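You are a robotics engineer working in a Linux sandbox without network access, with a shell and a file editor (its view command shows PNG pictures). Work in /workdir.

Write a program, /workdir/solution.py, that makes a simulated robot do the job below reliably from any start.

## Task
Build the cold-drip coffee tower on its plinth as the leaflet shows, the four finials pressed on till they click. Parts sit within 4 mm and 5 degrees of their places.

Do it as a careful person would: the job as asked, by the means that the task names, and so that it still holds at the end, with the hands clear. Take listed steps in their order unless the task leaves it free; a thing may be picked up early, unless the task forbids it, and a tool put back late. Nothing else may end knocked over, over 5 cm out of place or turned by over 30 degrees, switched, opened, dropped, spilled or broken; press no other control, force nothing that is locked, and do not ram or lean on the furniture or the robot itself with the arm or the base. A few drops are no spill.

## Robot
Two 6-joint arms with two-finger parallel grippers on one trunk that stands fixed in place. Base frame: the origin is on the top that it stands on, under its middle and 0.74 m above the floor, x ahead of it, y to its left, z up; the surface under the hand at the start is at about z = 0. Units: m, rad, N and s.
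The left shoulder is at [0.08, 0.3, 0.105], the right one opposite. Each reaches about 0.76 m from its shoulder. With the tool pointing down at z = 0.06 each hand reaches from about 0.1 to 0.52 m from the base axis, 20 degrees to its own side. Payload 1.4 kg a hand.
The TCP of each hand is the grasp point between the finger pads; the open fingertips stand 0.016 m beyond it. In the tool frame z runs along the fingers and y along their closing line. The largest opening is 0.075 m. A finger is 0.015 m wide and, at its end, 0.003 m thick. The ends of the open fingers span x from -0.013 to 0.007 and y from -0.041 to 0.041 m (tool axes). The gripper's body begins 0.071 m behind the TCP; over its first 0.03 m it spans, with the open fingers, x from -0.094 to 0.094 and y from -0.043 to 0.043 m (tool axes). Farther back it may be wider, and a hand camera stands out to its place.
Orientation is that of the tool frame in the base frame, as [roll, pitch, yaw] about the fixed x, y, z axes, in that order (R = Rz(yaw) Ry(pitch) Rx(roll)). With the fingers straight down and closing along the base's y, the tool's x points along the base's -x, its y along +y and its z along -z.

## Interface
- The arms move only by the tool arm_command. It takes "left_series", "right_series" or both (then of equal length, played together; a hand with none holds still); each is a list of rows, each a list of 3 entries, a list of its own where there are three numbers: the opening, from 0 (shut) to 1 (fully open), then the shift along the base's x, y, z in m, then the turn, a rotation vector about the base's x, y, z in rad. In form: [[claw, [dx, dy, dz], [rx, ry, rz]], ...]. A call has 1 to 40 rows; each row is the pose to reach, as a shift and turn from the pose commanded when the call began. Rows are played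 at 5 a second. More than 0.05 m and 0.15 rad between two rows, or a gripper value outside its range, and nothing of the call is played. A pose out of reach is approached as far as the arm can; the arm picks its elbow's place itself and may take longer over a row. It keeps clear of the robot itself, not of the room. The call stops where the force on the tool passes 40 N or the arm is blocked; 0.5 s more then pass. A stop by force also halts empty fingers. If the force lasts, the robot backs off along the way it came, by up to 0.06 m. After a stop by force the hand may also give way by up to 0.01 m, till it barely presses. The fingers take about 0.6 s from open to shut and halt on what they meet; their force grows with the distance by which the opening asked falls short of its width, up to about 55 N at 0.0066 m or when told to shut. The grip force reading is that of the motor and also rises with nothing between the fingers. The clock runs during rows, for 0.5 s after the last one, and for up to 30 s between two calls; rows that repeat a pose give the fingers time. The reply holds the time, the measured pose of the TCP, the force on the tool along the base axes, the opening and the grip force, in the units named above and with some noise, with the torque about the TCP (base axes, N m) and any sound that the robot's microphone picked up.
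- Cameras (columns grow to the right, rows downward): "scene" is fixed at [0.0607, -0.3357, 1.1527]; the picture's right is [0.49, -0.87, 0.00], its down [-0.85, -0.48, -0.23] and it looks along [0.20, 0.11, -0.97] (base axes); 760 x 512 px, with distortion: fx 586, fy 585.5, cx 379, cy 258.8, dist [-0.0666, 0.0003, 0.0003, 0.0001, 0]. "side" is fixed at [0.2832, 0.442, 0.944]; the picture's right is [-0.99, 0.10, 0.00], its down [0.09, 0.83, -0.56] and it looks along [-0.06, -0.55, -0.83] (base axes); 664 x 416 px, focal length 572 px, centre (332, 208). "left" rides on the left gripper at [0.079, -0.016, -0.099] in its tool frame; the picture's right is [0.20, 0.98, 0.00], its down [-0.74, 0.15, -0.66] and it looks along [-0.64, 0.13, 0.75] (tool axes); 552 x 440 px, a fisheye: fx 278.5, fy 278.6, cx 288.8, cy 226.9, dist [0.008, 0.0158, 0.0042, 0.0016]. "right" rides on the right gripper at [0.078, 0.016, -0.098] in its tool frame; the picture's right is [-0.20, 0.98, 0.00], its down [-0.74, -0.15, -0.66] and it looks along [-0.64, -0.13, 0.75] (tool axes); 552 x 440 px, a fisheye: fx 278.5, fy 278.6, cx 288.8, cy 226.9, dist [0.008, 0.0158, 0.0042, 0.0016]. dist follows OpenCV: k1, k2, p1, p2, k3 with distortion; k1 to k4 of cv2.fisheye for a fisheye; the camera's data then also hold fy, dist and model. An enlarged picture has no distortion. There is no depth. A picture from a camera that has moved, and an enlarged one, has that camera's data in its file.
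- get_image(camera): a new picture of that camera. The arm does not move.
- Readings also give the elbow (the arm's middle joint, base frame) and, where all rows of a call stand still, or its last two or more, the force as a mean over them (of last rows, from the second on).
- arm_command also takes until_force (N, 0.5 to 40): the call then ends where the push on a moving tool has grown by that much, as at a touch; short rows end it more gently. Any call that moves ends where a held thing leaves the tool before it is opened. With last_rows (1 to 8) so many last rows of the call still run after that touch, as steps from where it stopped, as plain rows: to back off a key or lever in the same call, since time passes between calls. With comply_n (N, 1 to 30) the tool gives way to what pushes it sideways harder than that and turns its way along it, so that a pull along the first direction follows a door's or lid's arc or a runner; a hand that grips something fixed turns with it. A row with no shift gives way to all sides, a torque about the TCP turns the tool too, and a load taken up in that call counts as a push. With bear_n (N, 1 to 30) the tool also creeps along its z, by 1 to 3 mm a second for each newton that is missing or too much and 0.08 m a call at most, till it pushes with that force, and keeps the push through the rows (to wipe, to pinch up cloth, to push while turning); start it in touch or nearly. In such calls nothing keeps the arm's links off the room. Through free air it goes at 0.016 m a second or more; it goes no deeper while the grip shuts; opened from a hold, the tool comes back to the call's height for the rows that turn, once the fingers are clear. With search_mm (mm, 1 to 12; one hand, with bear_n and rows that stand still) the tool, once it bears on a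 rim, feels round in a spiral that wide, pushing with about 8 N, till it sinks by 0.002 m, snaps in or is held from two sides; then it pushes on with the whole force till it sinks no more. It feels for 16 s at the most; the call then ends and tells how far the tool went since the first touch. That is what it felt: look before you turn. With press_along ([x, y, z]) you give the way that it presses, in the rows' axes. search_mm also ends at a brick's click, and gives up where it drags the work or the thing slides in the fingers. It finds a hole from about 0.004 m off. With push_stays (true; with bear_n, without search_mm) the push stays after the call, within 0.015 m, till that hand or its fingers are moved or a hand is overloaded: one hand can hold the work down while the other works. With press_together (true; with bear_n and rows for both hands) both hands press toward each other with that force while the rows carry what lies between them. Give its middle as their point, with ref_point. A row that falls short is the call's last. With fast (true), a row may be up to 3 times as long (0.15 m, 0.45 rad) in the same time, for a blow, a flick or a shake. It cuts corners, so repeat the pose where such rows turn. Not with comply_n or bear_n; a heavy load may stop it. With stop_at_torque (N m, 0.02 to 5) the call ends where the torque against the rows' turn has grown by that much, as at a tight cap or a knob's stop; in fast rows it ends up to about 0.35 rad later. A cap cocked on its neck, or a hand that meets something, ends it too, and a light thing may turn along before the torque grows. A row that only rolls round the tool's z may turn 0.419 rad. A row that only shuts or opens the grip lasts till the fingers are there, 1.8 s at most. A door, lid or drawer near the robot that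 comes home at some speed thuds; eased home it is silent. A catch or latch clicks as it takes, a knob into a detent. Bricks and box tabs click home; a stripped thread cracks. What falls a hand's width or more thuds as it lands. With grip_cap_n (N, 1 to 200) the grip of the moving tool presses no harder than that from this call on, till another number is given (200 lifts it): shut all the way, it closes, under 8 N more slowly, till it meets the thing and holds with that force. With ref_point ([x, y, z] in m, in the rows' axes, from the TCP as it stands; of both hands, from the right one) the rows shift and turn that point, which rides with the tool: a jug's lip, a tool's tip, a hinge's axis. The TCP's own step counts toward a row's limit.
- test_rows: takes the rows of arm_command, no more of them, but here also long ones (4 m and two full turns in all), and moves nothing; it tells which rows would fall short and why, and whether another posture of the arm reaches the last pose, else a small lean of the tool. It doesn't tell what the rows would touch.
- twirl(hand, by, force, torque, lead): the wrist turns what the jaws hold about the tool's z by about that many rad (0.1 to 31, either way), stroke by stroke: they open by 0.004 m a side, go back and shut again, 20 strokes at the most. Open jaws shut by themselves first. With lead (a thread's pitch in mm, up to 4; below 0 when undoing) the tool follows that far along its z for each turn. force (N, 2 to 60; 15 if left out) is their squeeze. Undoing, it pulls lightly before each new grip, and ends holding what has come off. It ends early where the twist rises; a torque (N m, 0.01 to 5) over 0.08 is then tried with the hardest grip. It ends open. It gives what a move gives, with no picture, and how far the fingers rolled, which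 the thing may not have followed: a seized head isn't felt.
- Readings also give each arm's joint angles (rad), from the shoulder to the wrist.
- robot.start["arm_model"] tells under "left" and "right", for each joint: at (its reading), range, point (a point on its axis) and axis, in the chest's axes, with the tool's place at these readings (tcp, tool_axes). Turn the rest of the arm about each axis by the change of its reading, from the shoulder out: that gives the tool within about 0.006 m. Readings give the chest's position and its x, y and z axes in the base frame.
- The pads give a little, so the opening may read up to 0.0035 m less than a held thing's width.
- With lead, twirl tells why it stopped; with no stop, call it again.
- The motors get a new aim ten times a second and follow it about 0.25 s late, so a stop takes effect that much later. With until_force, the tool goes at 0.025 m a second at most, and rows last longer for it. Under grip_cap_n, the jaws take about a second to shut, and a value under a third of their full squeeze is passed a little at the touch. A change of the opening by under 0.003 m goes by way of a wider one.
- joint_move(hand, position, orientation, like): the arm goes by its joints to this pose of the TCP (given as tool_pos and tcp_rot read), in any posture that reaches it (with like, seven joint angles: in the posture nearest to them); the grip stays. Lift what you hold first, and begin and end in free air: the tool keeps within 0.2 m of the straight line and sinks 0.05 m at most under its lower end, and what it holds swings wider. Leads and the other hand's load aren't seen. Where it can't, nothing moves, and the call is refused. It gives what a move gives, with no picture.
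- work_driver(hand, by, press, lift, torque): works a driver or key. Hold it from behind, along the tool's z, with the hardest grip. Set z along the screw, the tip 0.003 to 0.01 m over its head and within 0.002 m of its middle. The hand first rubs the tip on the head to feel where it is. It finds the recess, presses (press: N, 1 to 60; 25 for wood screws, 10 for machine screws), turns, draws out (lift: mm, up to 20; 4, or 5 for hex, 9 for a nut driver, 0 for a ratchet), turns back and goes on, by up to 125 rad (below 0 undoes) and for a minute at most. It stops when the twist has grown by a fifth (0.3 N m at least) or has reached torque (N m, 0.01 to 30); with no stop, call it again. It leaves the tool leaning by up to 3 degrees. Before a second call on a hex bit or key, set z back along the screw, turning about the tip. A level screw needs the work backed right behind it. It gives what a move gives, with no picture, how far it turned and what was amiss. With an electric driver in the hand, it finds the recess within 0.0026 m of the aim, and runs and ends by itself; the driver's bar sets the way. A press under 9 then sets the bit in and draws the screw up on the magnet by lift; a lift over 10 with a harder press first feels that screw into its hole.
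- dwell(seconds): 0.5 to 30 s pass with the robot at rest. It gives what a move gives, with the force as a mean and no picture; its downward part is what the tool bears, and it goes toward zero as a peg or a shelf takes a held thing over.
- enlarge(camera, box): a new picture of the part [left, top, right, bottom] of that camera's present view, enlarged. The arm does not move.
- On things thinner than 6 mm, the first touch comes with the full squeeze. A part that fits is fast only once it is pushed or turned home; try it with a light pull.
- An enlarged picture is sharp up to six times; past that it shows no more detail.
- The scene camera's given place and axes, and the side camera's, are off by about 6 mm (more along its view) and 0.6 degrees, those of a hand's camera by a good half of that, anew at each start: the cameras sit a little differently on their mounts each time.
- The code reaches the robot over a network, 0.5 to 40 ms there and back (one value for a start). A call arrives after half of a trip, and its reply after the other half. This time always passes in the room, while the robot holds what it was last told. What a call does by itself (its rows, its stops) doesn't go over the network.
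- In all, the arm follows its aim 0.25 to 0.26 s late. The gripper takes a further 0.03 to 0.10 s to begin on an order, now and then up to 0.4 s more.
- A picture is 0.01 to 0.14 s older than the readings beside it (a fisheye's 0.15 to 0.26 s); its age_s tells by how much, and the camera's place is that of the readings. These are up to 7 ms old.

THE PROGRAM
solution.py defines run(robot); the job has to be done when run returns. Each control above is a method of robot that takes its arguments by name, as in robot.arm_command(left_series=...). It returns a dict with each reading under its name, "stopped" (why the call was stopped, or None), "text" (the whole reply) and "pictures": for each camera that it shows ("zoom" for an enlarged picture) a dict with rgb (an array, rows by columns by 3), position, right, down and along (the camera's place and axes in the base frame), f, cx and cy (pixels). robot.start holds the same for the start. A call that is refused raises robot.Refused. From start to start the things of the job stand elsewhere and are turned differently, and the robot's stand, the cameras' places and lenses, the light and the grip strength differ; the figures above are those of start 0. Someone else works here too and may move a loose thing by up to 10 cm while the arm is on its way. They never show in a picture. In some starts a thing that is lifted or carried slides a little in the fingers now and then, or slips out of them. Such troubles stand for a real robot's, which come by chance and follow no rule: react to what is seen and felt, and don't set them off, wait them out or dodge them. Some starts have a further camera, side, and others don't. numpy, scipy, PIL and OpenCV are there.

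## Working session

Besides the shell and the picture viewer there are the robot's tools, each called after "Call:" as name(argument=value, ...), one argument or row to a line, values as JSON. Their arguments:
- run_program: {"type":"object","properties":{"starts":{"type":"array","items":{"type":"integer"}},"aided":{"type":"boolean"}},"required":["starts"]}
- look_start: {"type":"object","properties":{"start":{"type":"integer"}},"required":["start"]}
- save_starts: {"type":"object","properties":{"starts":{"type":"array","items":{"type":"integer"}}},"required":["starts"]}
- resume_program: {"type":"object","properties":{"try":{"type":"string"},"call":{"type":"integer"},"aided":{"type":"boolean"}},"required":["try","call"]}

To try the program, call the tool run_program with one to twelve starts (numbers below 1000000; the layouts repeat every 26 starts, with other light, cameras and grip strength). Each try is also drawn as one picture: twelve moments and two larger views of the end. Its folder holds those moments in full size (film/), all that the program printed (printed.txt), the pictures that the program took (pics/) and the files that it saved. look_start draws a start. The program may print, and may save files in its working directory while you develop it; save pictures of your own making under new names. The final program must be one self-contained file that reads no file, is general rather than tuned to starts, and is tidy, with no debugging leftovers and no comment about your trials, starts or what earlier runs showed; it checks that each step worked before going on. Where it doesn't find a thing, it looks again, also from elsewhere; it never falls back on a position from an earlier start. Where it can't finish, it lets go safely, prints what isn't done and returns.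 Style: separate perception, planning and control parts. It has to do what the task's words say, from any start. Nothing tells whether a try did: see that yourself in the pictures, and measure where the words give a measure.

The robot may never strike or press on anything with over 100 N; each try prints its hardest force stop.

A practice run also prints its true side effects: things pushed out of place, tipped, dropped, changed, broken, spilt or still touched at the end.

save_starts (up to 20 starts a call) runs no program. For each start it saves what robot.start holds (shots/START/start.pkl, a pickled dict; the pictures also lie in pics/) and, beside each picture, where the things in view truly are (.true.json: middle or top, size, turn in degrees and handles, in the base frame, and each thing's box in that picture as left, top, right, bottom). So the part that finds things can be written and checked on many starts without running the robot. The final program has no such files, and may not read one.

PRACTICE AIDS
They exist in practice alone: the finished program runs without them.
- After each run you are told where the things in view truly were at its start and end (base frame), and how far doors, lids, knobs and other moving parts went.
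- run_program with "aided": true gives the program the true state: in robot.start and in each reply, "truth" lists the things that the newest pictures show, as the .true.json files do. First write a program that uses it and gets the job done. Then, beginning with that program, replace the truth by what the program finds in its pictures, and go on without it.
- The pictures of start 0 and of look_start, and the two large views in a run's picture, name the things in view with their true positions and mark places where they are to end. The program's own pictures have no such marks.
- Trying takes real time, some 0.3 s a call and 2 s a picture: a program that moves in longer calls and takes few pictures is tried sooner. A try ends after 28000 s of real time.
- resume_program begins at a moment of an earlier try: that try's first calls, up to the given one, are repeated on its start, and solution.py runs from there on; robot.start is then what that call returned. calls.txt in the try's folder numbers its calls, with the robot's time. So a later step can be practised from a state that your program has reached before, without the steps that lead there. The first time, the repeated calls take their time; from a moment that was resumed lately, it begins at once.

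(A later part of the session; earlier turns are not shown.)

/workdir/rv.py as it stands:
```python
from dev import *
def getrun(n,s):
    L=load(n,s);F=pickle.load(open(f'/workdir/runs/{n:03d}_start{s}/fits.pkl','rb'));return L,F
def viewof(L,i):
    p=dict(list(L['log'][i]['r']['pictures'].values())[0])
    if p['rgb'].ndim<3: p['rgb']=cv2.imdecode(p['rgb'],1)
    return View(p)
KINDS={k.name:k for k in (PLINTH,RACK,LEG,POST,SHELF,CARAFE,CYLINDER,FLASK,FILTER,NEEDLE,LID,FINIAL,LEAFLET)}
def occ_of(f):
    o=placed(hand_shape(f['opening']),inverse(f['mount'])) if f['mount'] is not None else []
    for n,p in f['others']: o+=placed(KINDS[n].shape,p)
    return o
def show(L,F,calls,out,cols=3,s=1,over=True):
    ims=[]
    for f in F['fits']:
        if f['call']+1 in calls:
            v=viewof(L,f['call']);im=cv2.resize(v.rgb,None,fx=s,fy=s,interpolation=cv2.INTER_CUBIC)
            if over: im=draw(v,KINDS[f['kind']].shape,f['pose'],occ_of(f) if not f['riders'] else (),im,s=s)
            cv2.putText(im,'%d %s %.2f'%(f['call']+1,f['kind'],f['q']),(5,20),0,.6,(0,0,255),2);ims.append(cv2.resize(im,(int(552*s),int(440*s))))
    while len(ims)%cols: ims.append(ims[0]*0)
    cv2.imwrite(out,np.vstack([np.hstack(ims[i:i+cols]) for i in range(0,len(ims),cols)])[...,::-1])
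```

```bash
cd /workdir && sed -n 1,50p smoke.py | cut -c1-230
```

```text
from dev import *
import dev,traceback,copy
G=dev.__dict__
class Fake(FakeSurvey):
    class Refused(Exception): pass
    def __init__(s,r,n):
        super().__init__(r,n);s.aim={h:told_pose(s.start,h) for h in SIDES};s.q={h:joints_for(h,s.aim[h]) for h in SIDES};s.w={h:.075 for h in SIDES};s.t=0;s.calls=0;s.pics=0;s.log=[];s.truth=None;s.worst=(1,'')
    def reply(s):
        r={'stopped':None,'text':''}
        for h in SIDES:
            T=tool_pose(h,s.q[h]);r.update({h+'_tool_pos':T[:3,3],h+'_tcp_rot':Rotation.from_matrix(T[:3,:3]).as_euler('xyz'),h+'_grip_width':s.w[h],h+'_finger_force':0,h+'_force':0,h+'_joint angles':s.q[h]})
        return r
    def arm_command(s,grip_cap_n=None,**k):
        (key,rows),=k.items();h=key.split('_')[0];base=s.aim[h];H=s.b.hands[h];s.calls+=1;s.t+=len(rows)*.2+.5;s.log.append(0);s.b.calls=s.calls
        for o,d,r in rows:
            P=moved(base,np.r_[d,r]);st=step_between(s.aim[h],P)
            if np.linalg.norm(st[:3])>.05 or np.linalg.norm(st[3:])>.15: raise s.Refused('row too long %s'%st)
            s.aim[h]=P;a=joints_for(h,P);F=link_frames(h,a);a=a-H.arm.weight*joint_slopes(F,F[6,:3,3])[2]/H.arm.STIFFNESS;f=H.arm.friction(a);s.q[h]=np.clip(s.q[h],a-f,a+f)
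            s.w[h]=o*.075 if o>0 else H.grasp.width-.001
        r=s.reply()
        if H.load and H.load.kind is FINIAL and H.camera.tool()[2,3]>.19 and (tool_pose(h,s.q[h])@H.in_tool)[2,3]<.203+.003: r['heard']='snap'
        return r
    def joint_move(s,hand,position,orientation,like):
        s.aim[hand]=frame(Rotation.from_euler('xyz',orientation).as_matrix(),position);return s.reply()
    def test_rows(s,**k):
        assert len(list(k.values())[0])<=40
        return {'text':'every row is in reach'}
def fake_fit(view,shape,pose,cov,occ=()):
    l=outline_of(view,shape,pose,occ);rows=np.einsum('ni,nij->nj',l.normals,l.motion)*3
    return Fit(pose,rows.T@rows,np.zeros(6),.95,l.points)
def go(r,n,hook=None):
    t=time.time();R=Fake(r,n);G['_REC'][:]=[R];G['_NOTES'].clear();G['note_fit']=G['note_state']=lambda *a:None
    b=R.b=Builder(R);b.hiding_places=lambda:[];b.world.fixed=b.world.fixed[:1];G['fit_pose']=real_fit
    try:
        b.begin();print(n,'missing',[k.name for k in b.finder.missing()],'plinth',b.plinth.pose[:2,3].round(2),'%.0fs'%(time.time()-t))
        G['fit_pose']=fake_fit;b.world.clutter=[]
        for t_ in truth(n):
            k=KN.get(t_['name'])
            if k in b.finder.missing() and all(np.linalg.norm(x.pose[:2,3]-t_['centre'][:2])>.02 for x in b.world.of_kind(k)): b.world.bodies.append(Body(b.world.belief,k,tpose(t_),on_table(.002)))
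        def zoom(c,*a):
            R.pics+=1;v=copy.copy(c.lens)
            if c.name in SIDES: v.told_pose=tool_pose(c.name,c.joints)@c.told_mount
            return v
        b.world.zoom=zoom;b.finder.take_stock=lambda c:None
        if hook: hook(b,R)
        b.build()
    except Exception: print(traceback.format_exc()[-300:])
    b.finish()
    N=G['_NOTES'];print(' done',sum(s.body is not None for s in b.steps),'calls',R.calls,'pics',R.pics,'sim %.0f'%R.t,'cpu %.0f'%(time.time()-t),'noview',sum('second view False' in x for x in N))
    print('  ',' '.join('%s%s:%s/%s%s'%(x.split()[-6+1+0][:0],x.split('STEP ')[1].split()[-5 if 'True' in x else 0][0],x.split()[-4],x.split()[-3],'' if 'True' in x else '!') for x in N if 'STEP' in x))
```

Call:
run_program(
  starts=[152,153,154,155,156,157,158,160,161,162,164,165],
  aided=false,
)

```text
start 152: the program ran to its end; ended at 1114 s after 982 calls; force stops 0; side effects: none; picture: runs/023_start152/film.png
truly, at the start (base frame, m): wooden leg middle [0.287, 0.179, 0.062], turned -84.0 degrees; brass post middle [0.34, 0.185, 0.058], turned -84.0 degrees; wooden leg middle [0.292, 0.127, 0.062], turned -84.0 degrees; brass post middle [0.346, 0.133, 0.058], turned -84.0 degrees; wooden leg middle [0.298, 0.075, 0.062], turned -84.0 degrees; brass post middle [0.352, 0.081, 0.058], turned -84.0 degrees; wooden leg middle [0.304, 0.024, 0.062], turned -84.0 degrees; brass post middle [0.357, 0.03, 0.058], turned -84.0 degrees; tower shelf middle [0.159, 0.013, 0.005], turned -44.0 degrees; tower shelf middle [0.49, 0.177, 0.005], turned 93.0 degrees; carafe middle [0.385, -0.538, 0.031], turned -107.0 degrees; narrow coffee cylinder middle [0.359, -0.306, 0.033], turned 76.0 degrees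; wide water flask middle [0.266, -0.367, 0.036], turned 66.0 degrees; drip filter middle [0.386, -0.219, 0.03], turned -137.0 degrees; valve needle middle [0.336, -0.025, 0.057], turned -84.0 degrees; flask lid middle [0.262, -0.612, 0.012], turned -95.0 degrees
truly, at the end (base frame, m): wooden leg middle [0.245, -0.158, 0.072], turned -140.0 degrees; brass post middle [0.245, -0.158, 0.163], turned -99.0 degrees; wooden leg middle [0.281, -0.158, 0.072], turned -120.0 degrees; brass post middle [0.281, -0.157, 0.163], turned -109.0 degrees; wooden leg middle [0.281, -0.262, 0.072], turned 179.0 degrees; brass post middle [0.245, -0.262, 0.163], turned -129.0 degrees; wooden leg middle [0.245, -0.262, 0.072], turned -150.0 degrees; brass post middle [0.281, -0.262, 0.163], turned -120.0 degrees; tower shelf middle [0.263, -0.21, 0.109], turned -90.0 degrees; tower shelf middle [0.264, -0.209, 0.197], turned 90.0 degrees; carafe middle [0.262, -0.21, 0.051], turned -7.0 degrees; narrow coffee cylinder middle [0.263, -0.21, 0.131], turned 86.0 degrees; wide water flask middle [0.264, -0.21, 0.222], turned 76.0 degrees; drip filter middle [0.263, -0.209, 0.147], turned -176.0 degrees; valve needle middle [0.264, -0.21, 0.239], turned -90.0 degrees; flask lid middle [0.264, -0.21, 0.264], turned -14.0 degrees
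21 240 ['60 MISHAP the carafe is not where it was']

start 153: the program ran to its end; ended at 1126 s after 959 calls; force stops 0; side effects: none; picture: runs/023_start153/film.png
truly, at the start (base frame, m): wooden leg middle [0.424, 0.079, 0.062], turned -103.0 degrees; brass post middle [0.477, 0.066, 0.058], turned -103.0 degrees; wooden leg middle [0.412, 0.028, 0.062], turned -103.0 degrees; brass post middle [0.465, 0.016, 0.058], turned -103.0 degrees; wooden leg middle [0.401, -0.023, 0.062], turned -103.0 degrees; brass post middle [0.453, -0.035, 0.058], turned -103.0 degrees; wooden leg middle [0.389, -0.073, 0.062], turned -103.0 degrees; brass post middle [0.442, -0.086, 0.058], turned -103.0 degrees; tower shelf middle [0.27, -0.102, 0.005], turned -88.0 degrees; tower shelf middle [0.119, 0.113, 0.005], turned 118.0 degrees; carafe middle [0.345, -0.51, 0.031], turned -25.0 degrees; narrow coffee cylinder middle [0.433, -0.395, 0.033], turned -140.0 degrees; wide water flask middle [0.365, -0.727, 0.036], turned 123.0 degrees; drip filter middle [0.368, -0.298, 0.03], turned 180.0 degrees; valve needle middle [0.404, -0.13, 0.057], turned -103.0 degrees; flask lid middle [0.233, -0.697, 0.012], turned 137.0 degrees
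truly, at the end (base frame, m): wooden leg middle [0.245, -0.258, 0.072], turned -170.0 degrees; brass post middle [0.246, -0.259, 0.163], turned -127.0 degrees; wooden leg middle [0.281, -0.258, 0.072], turned -120.0 degrees; brass post middle [0.281, -0.258, 0.163], turned -129.0 degrees; wooden leg middle [0.281, -0.362, 0.072], turned -179.0 degrees; brass post middle [0.246, -0.362, 0.163], turned -159.0 degrees; wooden leg middle [0.245, -0.362, 0.072], turned -151.0 degrees; brass post middle [0.281, -0.362, 0.163], turned -151.0 degrees; tower shelf middle [0.263, -0.31, 0.109], turned -90.0 degrees; tower shelf middle [0.264, -0.31, 0.197], turned -90.0 degrees; carafe middle [0.264, -0.309, 0.051], turned 5.0 degrees; narrow coffee cylinder middle [0.263, -0.31, 0.131], turned -100.0 degrees; wide water flask middle [0.264, -0.311, 0.222], turned -177.0 degrees; drip filter middle [0.264, -0.31, 0.147], turned -140.0 degrees; valve needle middle [0.264, -0.311, 0.239], turned -119.0 degrees; flask lid middle [0.264, -0.311, 0.264], turned -158.0 degrees
21 240 []

start 154: the program ran to its end; ended at 1123 s after 1002 calls; force stops 0; side effects: none; picture: runs/023_start154/film.png
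truly, at the start (base frame, m): wooden leg middle [0.415, -0.071, 0.062], turned -109.0 degrees; brass post middle [0.466, -0.088, 0.058], turned -109.0 degrees; wooden leg middle [0.398, -0.12, 0.062], turned -109.0 degrees; brass post middle [0.449, -0.137, 0.058], turned -109.0 degrees; wooden leg middle [0.382, -0.169, 0.062], turned -109.0 degrees; brass post middle [0.433, -0.187, 0.058], turned -109.0 degrees; wooden leg middle [0.365, -0.219, 0.062], turned -109.0 degrees; brass post middle [0.416, -0.236, 0.058], turned -109.0 degrees; tower shelf middle [0.197, -0.22, 0.005], turned 26.0 degrees; tower shelf middle [0.133, -0.006, 0.005], turned -132.0 degrees; carafe middle [0.401, -0.4, 0.031], turned 118.0 degrees; narrow coffee cylinder middle [0.106, -0.417, 0.033], turned -81.0 degrees; wide water flask middle [0.32, -0.697, 0.036], turned -52.0 degrees; drip filter middle [0.425, -0.631, 0.03], turned 130.0 degrees; valve needle middle [0.374, -0.277, 0.057], turned -109.0 degrees; flask lid middle [0.196, -0.607, 0.012], turned -19.0 degrees
truly, at the end (base frame, m): wooden leg middle [0.281, -0.462, 0.072], turned 179.0 degrees; brass post middle [0.245, -0.358, 0.163], turned -160.0 degrees; wooden leg middle [0.245, -0.462, 0.072], turned -150.0 degrees; brass post middle [0.281, -0.358, 0.163], turned -140.0 degrees; wooden leg middle [0.281, -0.358, 0.072], turned 160.0 degrees; brass post middle [0.245, -0.462, 0.163], turned -151.0 degrees; wooden leg middle [0.245, -0.358, 0.072], turned -100.0 degrees; brass post middle [0.281, -0.462, 0.163], turned -161.0 degrees; tower shelf middle [0.263, -0.41, 0.197], turned 90.0 degrees; tower shelf middle [0.263, -0.409, 0.109], turned 90.0 degrees; carafe middle [0.263, -0.409, 0.051], turned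 78.0 degrees; narrow coffee cylinder middle [0.264, -0.409, 0.131], turned 159.0 degrees; wide water flask middle [0.263, -0.409, 0.222], turned -32.0 degrees; drip filter middle [0.264, -0.409, 0.147], turned 139.0 degrees; valve needle middle [0.263, -0.409, 0.239], turned -140.0 degrees; flask lid middle [0.263, -0.409, 0.264], turned 11.0 degrees
21 258 ['760 MISHAP the finial is not where it was']

start 155: the program ran to its end; ended at 1294 s after 1053 calls; force stops 0; side effects: none; picture: runs/023_start155/film.png
truly, at the start (base frame, m): wooden leg middle [0.32, 0.486, 0.062], turned -87.0 degrees; brass post middle [0.374, 0.489, 0.058], turned -87.0 degrees; wooden leg middle [0.322, 0.434, 0.062], turned -87.0 degrees; brass post middle [0.376, 0.437, 0.058], turned -87.0 degrees; wooden leg middle [0.325, 0.382, 0.062], turned -87.0 degrees; brass post middle [0.379, 0.385, 0.058], turned -87.0 degrees; wooden leg middle [0.327, 0.33, 0.062], turned -87.0 degrees; brass post middle [0.381, 0.333, 0.058], turned -87.0 degrees; tower shelf middle [0.105, 0.112, 0.005], turned -139.0 degrees; tower shelf middle [0.457, 0.35, 0.005], turned 79.0 degrees; carafe middle [0.39, 0.158, 0.031], turned 19.0 degrees; narrow coffee cylinder middle [0.389, -0.222, 0.033], turned 159.0 degrees; wide water flask middle [0.43, -0.062, 0.036], turned -162.0 degrees; drip filter middle [0.28, -0.305, 0.03], turned 95.0 degrees; valve needle middle [0.357, 0.279, 0.057], turned -87.0 degrees; flask lid middle [0.111, -0.008, 0.012], turned -1.0 degrees
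truly, at the end (base frame, m): wooden leg middle [0.281, 0.038, 0.072], turned 159.0 degrees; brass post middle [0.245, 0.142, 0.163], turned -142.0 degrees; wooden leg middle [0.281, 0.142, 0.072], turned -142.0 degrees; brass post middle [0.281, 0.142, 0.163], turned -140.0 degrees; wooden leg middle [0.245, 0.142, 0.072], turned -111.0 degrees; brass post middle [0.245, 0.038, 0.163], turned -131.0 degrees; wooden leg middle [0.245, 0.038, 0.072], turned -90.0 degrees; brass post middle [0.281, 0.038, 0.163], turned -140.0 degrees; tower shelf middle [0.263, 0.09, 0.109], turned -90.0 degrees; tower shelf middle [0.264, 0.09, 0.197], turned -90.0 degrees; carafe middle [0.262, 0.091, 0.051], turned -10.0 degrees; narrow coffee cylinder middle [0.263, 0.091, 0.131], turned -151.0 degrees; wide water flask middle [0.264, 0.09, 0.222], turned -132.0 degrees; drip filter middle [0.263, 0.092, 0.147], turned 175.0 degrees; valve needle middle [0.264, 0.09, 0.239], turned -121.0 degrees; flask lid middle [0.264, 0.09, 0.264], turned 49.0 degrees
21 241 ['256 MISHAP the hand is held up over the seat']

start 156: the program ran to its end; ended at 1175 s after 992 calls; force stops 0; side effects: none; picture: runs/023_start156/film.png
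truly, at the start (base frame, m): wooden leg middle [0.359, 0.138, 0.062], turned -83.0 degrees; brass post middle [0.412, 0.144, 0.058], turned -83.0 degrees; wooden leg middle [0.365, 0.087, 0.062], turned -83.0 degrees; brass post middle [0.419, 0.093, 0.058], turned -83.0 degrees; wooden leg middle [0.371, 0.035, 0.062], turned -83.0 degrees; brass post middle [0.425, 0.041, 0.058], turned -83.0 degrees; wooden leg middle [0.377, -0.017, 0.062], turned -83.0 degrees; brass post middle [0.431, -0.01, 0.058], turned -83.0 degrees; tower shelf middle [0.206, -0.035, 0.005], turned -8.0 degrees; tower shelf middle [0.198, 0.122, 0.005], turned -42.0 degrees; carafe middle [0.234, -0.358, 0.031], turned -11.0 degrees; narrow coffee cylinder middle [0.154, -0.384, 0.033], turned 79.0 degrees; wide water flask middle [0.421, -0.206, 0.036], turned -157.0 degrees; drip filter middle [0.052, -0.458, 0.03], turned 19.0 degrees; valve needle middle [0.41, -0.065, 0.057], turned -83.0 degrees; flask lid middle [0.396, -0.654, 0.012], turned 8.0 degrees
truly, at the end (base frame, m): wooden leg middle [0.245, -0.158, 0.072], turned -109.0 degrees; brass post middle [0.245, -0.157, 0.163], turned -89.0 degrees; wooden leg middle [0.281, -0.158, 0.072], turned -99.0 degrees; brass post middle [0.282, -0.158, 0.163], turned -99.0 degrees; wooden leg middle [0.245, -0.262, 0.072], turned -149.0 degrees; brass post middle [0.246, -0.262, 0.163], turned -121.0 degrees; wooden leg middle [0.281, -0.262, 0.072], turned -120.0 degrees; brass post middle [0.281, -0.261, 0.163], turned -110.0 degrees; tower shelf middle [0.264, -0.21, 0.197], turned -90.0 degrees; tower shelf middle [0.263, -0.21, 0.109], turned -90.0 degrees; carafe middle [0.263, -0.21, 0.051], turned -11.0 degrees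; narrow coffee cylinder middle [0.263, -0.211, 0.131], turned 180.0 degrees; wide water flask middle [0.264, -0.21, 0.222], turned -166.0 degrees; drip filter middle [0.263, -0.211, 0.147], turned 170.0 degrees; valve needle middle [0.264, -0.21, 0.239], turned -111.0 degrees; flask lid middle [0.265, -0.209, 0.264], turned 80.0 degrees
21 240 []

start 157: the program ran to its end; ended at 1094 s after 962 calls; force stops 0; side effects: none; picture: runs/023_start157/film.png
truly, at the start (base frame, m): wooden leg middle [0.428, 0.352, 0.062], turned -104.0 degrees; brass post middle [0.481, 0.34, 0.058], turned -104.0 degrees; wooden leg middle [0.416, 0.302, 0.062], turned -104.0 degrees; brass post middle [0.469, 0.289, 0.058], turned -104.0 degrees; wooden leg middle [0.404, 0.251, 0.062], turned -104.0 degrees; brass post middle [0.456, 0.239, 0.058], turned -104.0 degrees; wooden leg middle [0.391, 0.201, 0.062], turned -104.0 degrees; brass post middle [0.444, 0.188, 0.058], turned -104.0 degrees; tower shelf middle [0.146, 0.175, 0.005], turned -165.0 degrees; tower shelf middle [0.265, 0.31, 0.005], turned 81.0 degrees; carafe middle [0.428, -0.315, 0.031], turned 108.0 degrees; narrow coffee cylinder middle [0.443, -0.473, 0.033], turned 111.0 degrees; wide water flask middle [0.136, -0.145, 0.036], turned 43.0 degrees; drip filter middle [0.219, -0.483, 0.03], turned 68.0 degrees; valve needle middle [0.405, 0.144, 0.057], turned -104.0 degrees; flask lid middle [0.331, -0.379, 0.012], turned -16.0 degrees
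truly, at the end (base frame, m): wooden leg middle [0.245, 0.042, 0.072], turned -110.0 degrees; brass post middle [0.281, 0.042, 0.163], turned -160.0 degrees; wooden leg middle [0.281, 0.042, 0.072], turned -150.0 degrees; brass post middle [0.245, -0.062, 0.163], turned -141.0 degrees; wooden leg middle [0.245, -0.062, 0.072], turned -110.0 degrees; brass post middle [0.245, 0.042, 0.163], turned -120.0 degrees; wooden leg middle [0.281, -0.062, 0.072], turned -150.0 degrees; brass post middle [0.282, -0.062, 0.163], turned -150.0 degrees; tower shelf middle [0.264, -0.01, 0.197], turned 90.0 degrees; tower shelf middle [0.263, -0.009, 0.109], turned -90.0 degrees; carafe middle [0.262, -0.01, 0.051], turned 169.0 degrees; narrow coffee cylinder middle [0.263, -0.009, 0.131], turned -169.0 degrees; wide water flask middle [0.264, -0.011, 0.222], turned 73.0 degrees; drip filter middle [0.262, -0.009, 0.147], turned 178.0 degrees; valve needle middle [0.264, -0.011, 0.239], turned -140.0 degrees; flask lid middle [0.264, -0.01, 0.264], turned 64.0 degrees
21 241 []

start 158: the program ran to its end; ended at 755 s after 700 calls; force stops 0; side effects: none; picture: runs/023_start158/film.png
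truly, at the start (base frame, m): wooden leg middle [0.343, 0.058, 0.062], turned -72.0 degrees; brass post middle [0.395, 0.074, 0.058], turned -72.0 degrees; wooden leg middle [0.359, 0.008, 0.062], turned -72.0 degrees; brass post middle [0.411, 0.025, 0.058], turned -72.0 degrees; wooden leg middle [0.375, -0.041, 0.062], turned -72.0 degrees; brass post middle [0.426, -0.025, 0.058], turned -72.0 degrees; wooden leg middle [0.391, -0.091, 0.062], turned -72.0 degrees; brass post middle [0.442, -0.074, 0.058], turned -72.0 degrees; tower shelf middle [0.049, -0.164, 0.005], turned 0.0 degrees; tower shelf middle [0.134, 0.001, 0.005], turned -25.0 degrees; carafe middle [0.271, -0.618, 0.031], turned -177.0 degrees; narrow coffee cylinder middle [0.166, -0.607, 0.033], turned -97.0 degrees; wide water flask middle [0.144, -0.454, 0.036], turned 4.0 degrees; drip filter middle [0.443, -0.282, 0.03], turned 18.0 degrees; valve needle middle [0.432, -0.132, 0.057], turned -72.0 degrees; flask lid middle [0.218, -0.731, 0.012], turned -141.0 degrees
truly, at the end (base frame, m): wooden leg middle [0.245, -0.258, 0.072], turned -120.0 degrees; brass post middle [0.245, -0.258, 0.163], turned -111.0 degrees; wooden leg middle [0.281, -0.258, 0.072], turned -80.0 degrees; brass post middle [0.282, -0.258, 0.163], turned -111.0 degrees; wooden leg middle [0.245, -0.362, 0.072], turned -90.0 degrees; brass post middle [0.245, -0.362, 0.163], turned -126.0 degrees; wooden leg middle [0.281, -0.362, 0.072], turned -123.0 degrees; brass post middle [0.281, -0.362, 0.163], turned -130.0 degrees; tower shelf middle [0.049, -0.164, 0.005], turned 0.0 degrees; tower shelf middle [0.263, -0.31, 0.109], turned -90.0 degrees; carafe middle [0.264, -0.31, 0.051], turned -166.0 degrees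; narrow coffee cylinder middle [0.263, -0.31, 0.131], turned -27.0 degrees; wide water flask middle [0.144, -0.454, 0.036], turned 4.0 degrees; drip filter middle [0.263, -0.311, 0.148], turned 39.0 degrees; valve needle middle [0.432, -0.132, 0.057], turned -72.0 degrees; flask lid middle [0.218, -0.731, 0.012], turned -141.0 degrees
13 236 ['693 Traceback (most recent call last):\n  File "sol']

start 160: the program ran to its end; ended at 1263 s after 1068 calls; force stops 0; side effects: none; picture: runs/023_start160/film.png
truly, at the start (base frame, m): wooden leg middle [0.414, 0.048, 0.062], turned -92.0 degrees; brass post middle [0.468, 0.046, 0.058], turned -92.0 degrees; wooden leg middle [0.412, -0.004, 0.062], turned -92.0 degrees; brass post middle [0.466, -0.006, 0.058], turned -92.0 degrees; wooden leg middle [0.41, -0.056, 0.062], turned -92.0 degrees; brass post middle [0.464, -0.058, 0.058], turned -92.0 degrees; wooden leg middle [0.408, -0.108, 0.062], turned -92.0 degrees; brass post middle [0.462, -0.11, 0.058], turned -92.0 degrees; tower shelf middle [0.308, -0.015, 0.005], turned -107.0 degrees; tower shelf middle [0.127, 0.177, 0.005], turned -97.0 degrees; carafe middle [0.3, -0.569, 0.031], turned 10.0 degrees; narrow coffee cylinder middle [0.116, -0.129, 0.033], turned 113.0 degrees; wide water flask middle [0.359, -0.446, 0.036], turned 43.0 degrees; drip filter middle [0.357, -0.305, 0.03], turned 13.0 degrees; valve needle middle [0.433, -0.161, 0.057], turned -92.0 degrees; flask lid middle [0.102, -0.461, 0.012], turned 53.0 degrees
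truly, at the end (base frame, m): wooden leg middle [0.246, -0.158, 0.072], turned -149.0 degrees; brass post middle [0.246, -0.158, 0.163], turned -90.0 degrees; wooden leg middle [0.281, -0.158, 0.072], turned -109.0 degrees; brass post middle [0.282, -0.158, 0.163], turned -100.0 degrees; wooden leg middle [0.281, -0.262, 0.072], turned -140.0 degrees; brass post middle [0.246, -0.262, 0.163], turned -112.0 degrees; wooden leg middle [0.246, -0.262, 0.072], turned -121.0 degrees; brass post middle [0.282, -0.262, 0.163], turned -111.0 degrees; tower shelf middle [0.263, -0.21, 0.109], turned -90.0 degrees; tower shelf middle [0.264, -0.21, 0.197], turned -90.0 degrees; carafe middle [0.262, -0.209, 0.051], turned 81.0 degrees; narrow coffee cylinder middle [0.264, -0.21, 0.131], turned 93.0 degrees; wide water flask middle [0.263, -0.21, 0.222], turned 113.0 degrees; drip filter middle [0.264, -0.21, 0.147], turned 23.0 degrees; valve needle middle [0.264, -0.21, 0.239], turned -111.0 degrees; flask lid middle [0.264, -0.21, 0.264], turned 179.0 degrees
21 241 []

start 161: the program ran to its end; ended at 1309 s after 1105 calls; force stops 0; side effects: none; picture: runs/023_start161/film.png
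truly, at the start (base frame, m): wooden leg middle [0.344, 0.299, 0.062], turned -92.0 degrees; brass post middle [0.398, 0.296, 0.058], turned -92.0 degrees; wooden leg middle [0.342, 0.247, 0.062], turned -92.0 degrees; brass post middle [0.396, 0.244, 0.058], turned -92.0 degrees; wooden leg middle [0.34, 0.195, 0.062], turned -92.0 degrees; brass post middle [0.393, 0.192, 0.058], turned -92.0 degrees; wooden leg middle [0.337, 0.143, 0.062], turned -92.0 degrees; brass post middle [0.391, 0.141, 0.058], turned -92.0 degrees; tower shelf middle [0.402, -0.08, 0.005], turned 20.0 degrees; tower shelf middle [0.191, 0.257, 0.005], turned 53.0 degrees; carafe middle [0.588, -0.329, 0.031], turned -24.0 degrees; narrow coffee cylinder middle [0.131, -0.066, 0.033], turned 38.0 degrees; wide water flask middle [0.369, -0.368, 0.036], turned -97.0 degrees; drip filter middle [0.259, -0.523, 0.03], turned -67.0 degrees; valve needle middle [0.362, 0.09, 0.057], turned -92.0 degrees; flask lid middle [0.169, -0.248, 0.012], turned 86.0 degrees
truly, at the end (base frame, m): wooden leg middle [0.281, -0.058, 0.072], turned -150.0 degrees; brass post middle [0.281, -0.058, 0.163], turned -150.0 degrees; wooden leg middle [0.245, -0.058, 0.072], turned -90.0 degrees; brass post middle [0.245, -0.058, 0.163], turned -120.0 degrees; wooden leg middle [0.245, -0.162, 0.072], turned -120.0 degrees; brass post middle [0.245, -0.161, 0.163], turned -111.0 degrees; wooden leg middle [0.281, -0.162, 0.072], turned -109.0 degrees; brass post middle [0.281, -0.162, 0.163], turned -120.0 degrees; tower shelf middle [0.263, -0.11, 0.109], turned 90.0 degrees; tower shelf middle [0.263, -0.109, 0.197], turned -90.0 degrees; carafe middle [0.264, -0.11, 0.051], turned -24.0 degrees;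 narrow coffee cylinder middle [0.263, -0.11, 0.131], turned 9.0 degrees; wide water flask middle [0.263, -0.109, 0.222], turned -46.0 degrees; drip filter middle [0.262, -0.11, 0.147], turned 22.0 degrees; valve needle middle [0.263, -0.109, 0.239], turned -123.0 degrees; flask lid middle [0.263, -0.109, 0.264], turned 176.0 degrees
21 247 ['641 MISHAP stopped in row 10 (left hand): the held', '642   LOST shelf 0.0 [0.197 0.204 0.089]', '685 MISHAP stopped in row 10 (left hand): the held', '686   LOST shelf 0.0 [0.193 0.174 0.091]']

start 162: the program ran to its end; ended at 1124 s after 997 calls; force stops 0; side effects: none; picture: runs/023_start162/film.png
truly, at the start (base frame, m): wooden leg middle [0.346, 0.278, 0.062], turned -78.0 degrees; brass post middle [0.398, 0.289, 0.058], turned -78.0 degrees; wooden leg middle [0.357, 0.227, 0.062], turned -78.0 degrees; brass post middle [0.409, 0.238, 0.058], turned -78.0 degrees; wooden leg middle [0.368, 0.176, 0.062], turned -78.0 degrees; brass post middle [0.421, 0.188, 0.058], turned -78.0 degrees; wooden leg middle [0.379, 0.125, 0.062], turned -78.0 degrees; brass post middle [0.432, 0.137, 0.058], turned -78.0 degrees; tower shelf middle [0.246, 0.094, 0.005], turned -98.0 degrees; tower shelf middle [0.146, 0.047, 0.005], turned -100.0 degrees; carafe middle [0.327, -0.422, 0.031], turned 2.0 degrees; narrow coffee cylinder middle [0.386, -0.6, 0.033], turned -141.0 degrees; wide water flask middle [0.494, -0.428, 0.036], turned -14.0 degrees; drip filter middle [0.391, -0.174, 0.03], turned 60.0 degrees; valve needle middle [0.416, 0.08, 0.057], turned -78.0 degrees; flask lid middle [0.157, -0.525, 0.012], turned -121.0 degrees
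truly, at the end (base frame, m): brass post middle [0.281, -0.058, 0.163], turned -139.0 degrees; wooden leg middle [0.245, -0.058, 0.072], turned -70.0 degrees; brass post middle [0.245, -0.058, 0.163], turned -101.0 degrees; wooden leg middle [0.245, -0.162, 0.072], turned -111.0 degrees; brass post middle [0.246, -0.161, 0.163], turned -90.0 degrees; wooden leg middle [0.281, -0.162, 0.072], turned -100.0 degrees; brass post middle [0.281, -0.162, 0.163], turned -109.0 degrees; tower shelf middle [0.263, -0.109, 0.197], turned -90.0 degrees; tower shelf middle [0.263, -0.11, 0.109], turned -90.0 degrees; carafe middle [0.262, -0.11, 0.051], turned 82.0 degrees; narrow coffee cylinder middle [0.263, -0.11, 0.131], turned -60.0 degrees; wide water flask middle [0.263, -0.109, 0.222], turned 58.0 degrees; drip filter middle [0.264, -0.11, 0.147], turned 69.0 degrees; valve needle middle [0.263, -0.109, 0.239], turned -108.0 degrees; flask lid middle [0.264, -0.108, 0.264], turned -1.0 degrees; finial middle [0.281, -0.162, 0.214], turned -121.0 degrees
21 240 []

start 164: the program ran to its end; ended at 1175 s after 1002 calls; force stops 0; side effects: none; picture: runs/023_start164/film.png
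truly, at the start (base frame, m): wooden leg middle [0.324, 0.356, 0.062], turned -78.0 degrees; brass post middle [0.377, 0.367, 0.058], turned -78.0 degrees; wooden leg middle [0.335, 0.305, 0.062], turned -78.0 degrees; brass post middle [0.388, 0.316, 0.058], turned -78.0 degrees; wooden leg middle [0.345, 0.254, 0.062], turned -78.0 degrees; brass post middle [0.398, 0.265, 0.058], turned -78.0 degrees; wooden leg middle [0.356, 0.203, 0.062], turned -78.0 degrees; brass post middle [0.409, 0.214, 0.058], turned -78.0 degrees; tower shelf middle [0.206, 0.157, 0.005], turned 30.0 degrees; tower shelf middle [0.187, 0.34, 0.005], turned -54.0 degrees; carafe middle [0.277, -0.324, 0.031], turned 50.0 degrees; narrow coffee cylinder middle [0.39, 0.07, 0.033], turned -130.0 degrees; wide water flask middle [0.397, -0.238, 0.036], turned 91.0 degrees; drip filter middle [0.36, -0.123, 0.03], turned 21.0 degrees; valve needle middle [0.393, 0.158, 0.057], turned -78.0 degrees; flask lid middle [0.452, -0.151, 0.012], turned -131.0 degrees
truly, at the end (base frame, m): wooden leg middle [0.245, -0.062, 0.072], turned -89.0 degrees; brass post middle [0.281, -0.062, 0.163], turned -150.0 degrees; wooden leg middle [0.245, 0.042, 0.072], turned -79.0 degrees; brass post middle [0.245, -0.062, 0.163], turned -110.0 degrees; wooden leg middle [0.281, 0.042, 0.072], turned -69.0 degrees; brass post middle [0.281, 0.042, 0.163], turned -119.0 degrees; wooden leg middle [0.281, -0.062, 0.072], turned -90.0 degrees; brass post middle [0.245, 0.042, 0.163], turned -89.0 degrees; tower shelf middle [0.262, -0.009, 0.109], turned -90.0 degrees; tower shelf middle [0.264, -0.01, 0.197], turned -90.0 degrees; carafe middle [0.263, -0.01, 0.051], turned 123.0 degrees; narrow coffee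 cylinder middle [0.262, -0.01, 0.131], turned -151.0 degrees; wide water flask middle [0.264, -0.01, 0.222], turned 143.0 degrees; drip filter middle [0.263, -0.009, 0.147], turned 40.0 degrees; valve needle middle [0.265, -0.01, 0.239], turned -120.0 degrees; flask lid middle [0.265, -0.01, 0.264], turned -96.0 degrees
21 241 []

start 165: the program ran to its end; ended at 1129 s after 971 calls; force stops 0; side effects: none; picture: runs/023_start165/film.png
truly, at the start (base frame, m): wooden leg middle [0.104, 0.177, 0.062], turned -74.0 degrees; brass post middle [0.156, 0.192, 0.058], turned -74.0 degrees; wooden leg middle [0.119, 0.127, 0.062], turned -74.0 degrees; brass post middle [0.17, 0.142, 0.058], turned -74.0 degrees; wooden leg middle [0.133, 0.077, 0.062], turned -74.0 degrees; brass post middle [0.185, 0.092, 0.058], turned -74.0 degrees; wooden leg middle [0.148, 0.027, 0.062], turned -74.0 degrees; brass post middle [0.2, 0.042, 0.058], turned -74.0 degrees; tower shelf middle [0.36, -0.075, 0.005], turned -103.0 degrees; tower shelf middle [-0.021, -0.156, 0.005], turned -20.0 degrees; carafe middle [0.562, -0.245, 0.031], turned 3.0 degrees; narrow coffee cylinder middle [0.456, -0.397, 0.033], turned 0.0 degrees; wide water flask middle [0.39, -0.313, 0.036], turned 5.0 degrees; drip filter middle [0.694, -0.325, 0.03], turned 87.0 degrees; valve needle middle [0.189, -0.015, 0.057], turned -74.0 degrees; flask lid middle [0.464, -0.555, 0.012], turned 51.0 degrees
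truly, at the end (base frame, m): wooden leg middle [0.215, -0.151, 0.072], turned -149.0 degrees; brass post middle [0.215, -0.15, 0.163], turned 171.0 degrees; wooden leg middle [0.24, -0.125, 0.072], turned -101.0 degrees; brass post middle [0.24, -0.125, 0.163], turned -150.0 degrees; wooden leg middle [0.288, -0.224, 0.072], turned -131.0 degrees; brass post middle [0.288, -0.224, 0.163], turned -122.0 degrees; wooden leg middle [0.313, -0.198, 0.072], turned -141.0 degrees; brass post middle [0.314, -0.199, 0.163], turned -121.0 degrees; tower shelf middle [0.264, -0.174, 0.109], turned -45.0 degrees; tower shelf middle [0.265, -0.174, 0.197], turned -45.0 degrees; carafe middle [0.264, -0.174, 0.051], turned 23.0 degrees; narrow coffee cylinder middle [0.264, -0.173, 0.131], turned 40.0 degrees; wide water flask middle [0.265, -0.173, 0.222], turned 46.0 degrees; drip filter middle [0.265, -0.173, 0.147], turned 116.0 degrees; valve needle middle [0.265, -0.173, 0.239], turned -109.0 degrees; flask lid middle [0.265, -0.173, 0.264], turned 110.0 degrees
21 242 []
```

```bash
cd /workdir
grep -v -E "see |settle|down|entered|home|placed|second|grip" runs/023_start158/notes.txt | cut -c1-170 | tail -42; ls runs/023_start158/*.bin | tail -2; for d in runs/023_start*; do awk -v d=$d '/STEP/{if(n>1)print d,st, "pecks",n; st=$3" "$4" "$5" "$6" "$7; n=0} / entered/{n++} END{if(n>2)print d,st,"pecks",n}' $d/notes.txt; echo -n "$(grep -c 'heard snap' $d/notes.txt) "; done | cut -c1-90
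```

```text
93   fallen? scene finial (array([0.73 , 0.268, 0.013]), 83, 0.28, 78)
94   fallen? scene finial (array([ 0.73 , -0.637,  0.012]), 91, 0.3, 86)
95   fallen? scene finial (array([ 0.08 , -0.215,  0.01 ]), 88, 0.37, 87)
96   fallen? scene finial (array([ 0.081, -0.216,  0.01 ]), 83, 0.3, 87)
97   fallen? scene finial (array([ 0.078, -0.212,  0.012]), 4, 0.31, 66)
98   fallen? scene finial (array([ 0.028, -0.278,  0.009]), 90, 0.22, 82)
99   fallen? scene finial (array([ 0.076, -0.212,  0.01 ]), 90, 0.29, 83)
100   fallen? scene finial (array([ 0.031, -0.267,  0.008]), 88, 0.29, 83)
100 survey scene {'finial': 1}
102 survey side {}
130 STEP carafe right 1.12 8 0.057 True 
171 STEP wooden leg right 1.07 24 0.017 True 
233 STEP wooden leg right 0.93 30 0.017 True 
277 STEP wooden leg right 1.04 24 0.017 True 
318 STEP wooden leg right 1.08 16 0.017 True 
352   upset 0 left wooden leg 0.85 0.92 [ 0.2  0.3  0.8  1.8 -1.5 -6.1]
366 STEP shelf right 0.63 8 0.053 True 
413 STEP coffee cylinder right 1.07 24 0.048 True 
454 STEP drip filter right 0.37 24 0.012 True 
498 STEP brass post right 1.02 30 0.014 True 
540 STEP brass post right 1.01 36 0.014 True 
583 STEP brass post right 1.03 30 0.014 True 
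622 STEP brass post right 0.99 36 0.014 True 
693   test left hand would fall short: row 18, 19, 20, 21, 22, 23, 24, 25 (row 18: the arm would meet the other arm; short by 0.022 m and 0.087 rad; no clear posture reac
693   barred left [-1.39  0.88  1.1   1.17  0.52 -1.27]
693 Traceback (most recent call last):
  File "solution.py", line 2650, in run
    b.build()
    ~~~~~~~^^
  File "solution.py", line 2498, in build
    self.mount(step)
    ~~~~~~~~~~^^^^^^
  File "solution.py", line 2432, in mount
    elif hand := hand or self.fetch(step):
                         ~~~~~~~~~~^^^^^^
  File "solution.py", line 2411, in fetch
    body, transfer = self.choose(step)
                     ~~~~~~~~~~~^^^^^^
  File "solution.py", line 2391, in choose
    raise Stuck(f"there is no way to take a {step.kind.name} to its seat")
<run_path>.Stuck: there is no way to take a shelf to its seat

runs/023_start158/state_12_619.bin
runs/023_start158/state_13_663.bin
4 runs/023_start153 wooden leg right 0.94 30 pecks 2
4 4 runs/023_start155 wooden leg left 1.11 8 pecks 4
runs/023_start155 water flask right 0.96 42 pecks 3
4 runs/023_start156 wooden leg right 0.95 30 pecks 2
4 4 runs/023_start158 wooden leg right 1.07 24 pecks 3
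0 4 4 4 runs/023_start164 brass post left 1.04 30 pecks 2
4 runs/023_start165 wooden leg left 0.56 24 pecks 2
4 
```

```bash
cd /workdir && ls && wc -l src/*.py && cat m17.py
```

```text
__pycache__
ana.py
build.sh
dev.py
e1.py
e10.py
e11.py
e2.py
e3.py
e4.py
e5.py
e6.py
e7.py
e8.py
e9.py
ed.py
f1.py
f2.py
f3.py
f4.py
f5.py
f6.py
f7.py
f8.py
final_run.py
g1.py
g10.py
g11.py
g12.py
g13.py
g14.py
g15.py
g2.py
g3.py
g4.py
g5.py
g6.py
g7.py
g8.py
g9.py
h1.py
h2.py
h3.py
h4.py
h5.py
i1.py
i2.py
i3.py
i4.py
i5.py
i6.py
j1.py
j2.py
j3.py
j4.py
j5.py
j6.py
j7.py
j8.py
j9.py
k0.py
k1.py
k2.py
k3.py
k4.py
k5.py
k6.py
k7.py
k8.py
k9.py
lag.py
m1.py
m10.py
m11.py
m12.py
m13.py
m14.py
m15.py
m16.py
m17.py
m18.py
m19.py
m2.py
m20.py
m21.py
m22.py
m23.py
m24.py
m25.py
m3.py
m4.py
m5.py
m6.py
m7.py
m8.py
m9.py
mk11.py
mkfinal.py
mont.py
p1.py
p2.py
p3.py
p4.py
p5.py
pics
rec.py
runs
rv.py
s2.py
s3.py
shapefit.py
shots
show.py
smoke.py
solution.py
src
src_run12
src_v16
src_v17
src_v19
src_v21
src_v22
src_v23
start0
v
xlib.py
    13 src/00_head.py
   101 src/10_geom.py
   175 src/20_solids.py
   123 src/25_parts.py
   189 src/30_view.py
   112 src/35_build.py
   163 src/40_belief.py
    86 src/42_spot.py
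   175 src/44_world.py
   216 src/46_find.py
   253 src/50_plan.py
    80 src/55_steps.py
   181 src/60_arm.py
   337 src/70_hand.py
   284 src/80_job.py
  2488 total
from rv import *
import sys
class R: pass
for f in sys.argv[1:]:
    b=load_state(open(f,'rb').read(),R());w=b.world
    for k in range(3):
        t=time.time();body,tr=b.choose(b.steps[13]);print(body.pose[:2,3],tr.source.space.hand,round(tr.score,2),tr.source.grasp.width,tr.direct,tr.target.pose[:2,3],round(time.time()-t),'s')
        body.pose=tr.target.pose
        if tr.direct: break
    old=b.plinth;w.forget(old);w.bodies.append(Body(w.belief,PLINTH,shift(.03,0,0)@old.pose@spin(3.0),on_table(.01,.01)));b.adopt_plinth();print([s.body.pose[:3,3].round(3).tolist() for s in b.steps[:3]])
```

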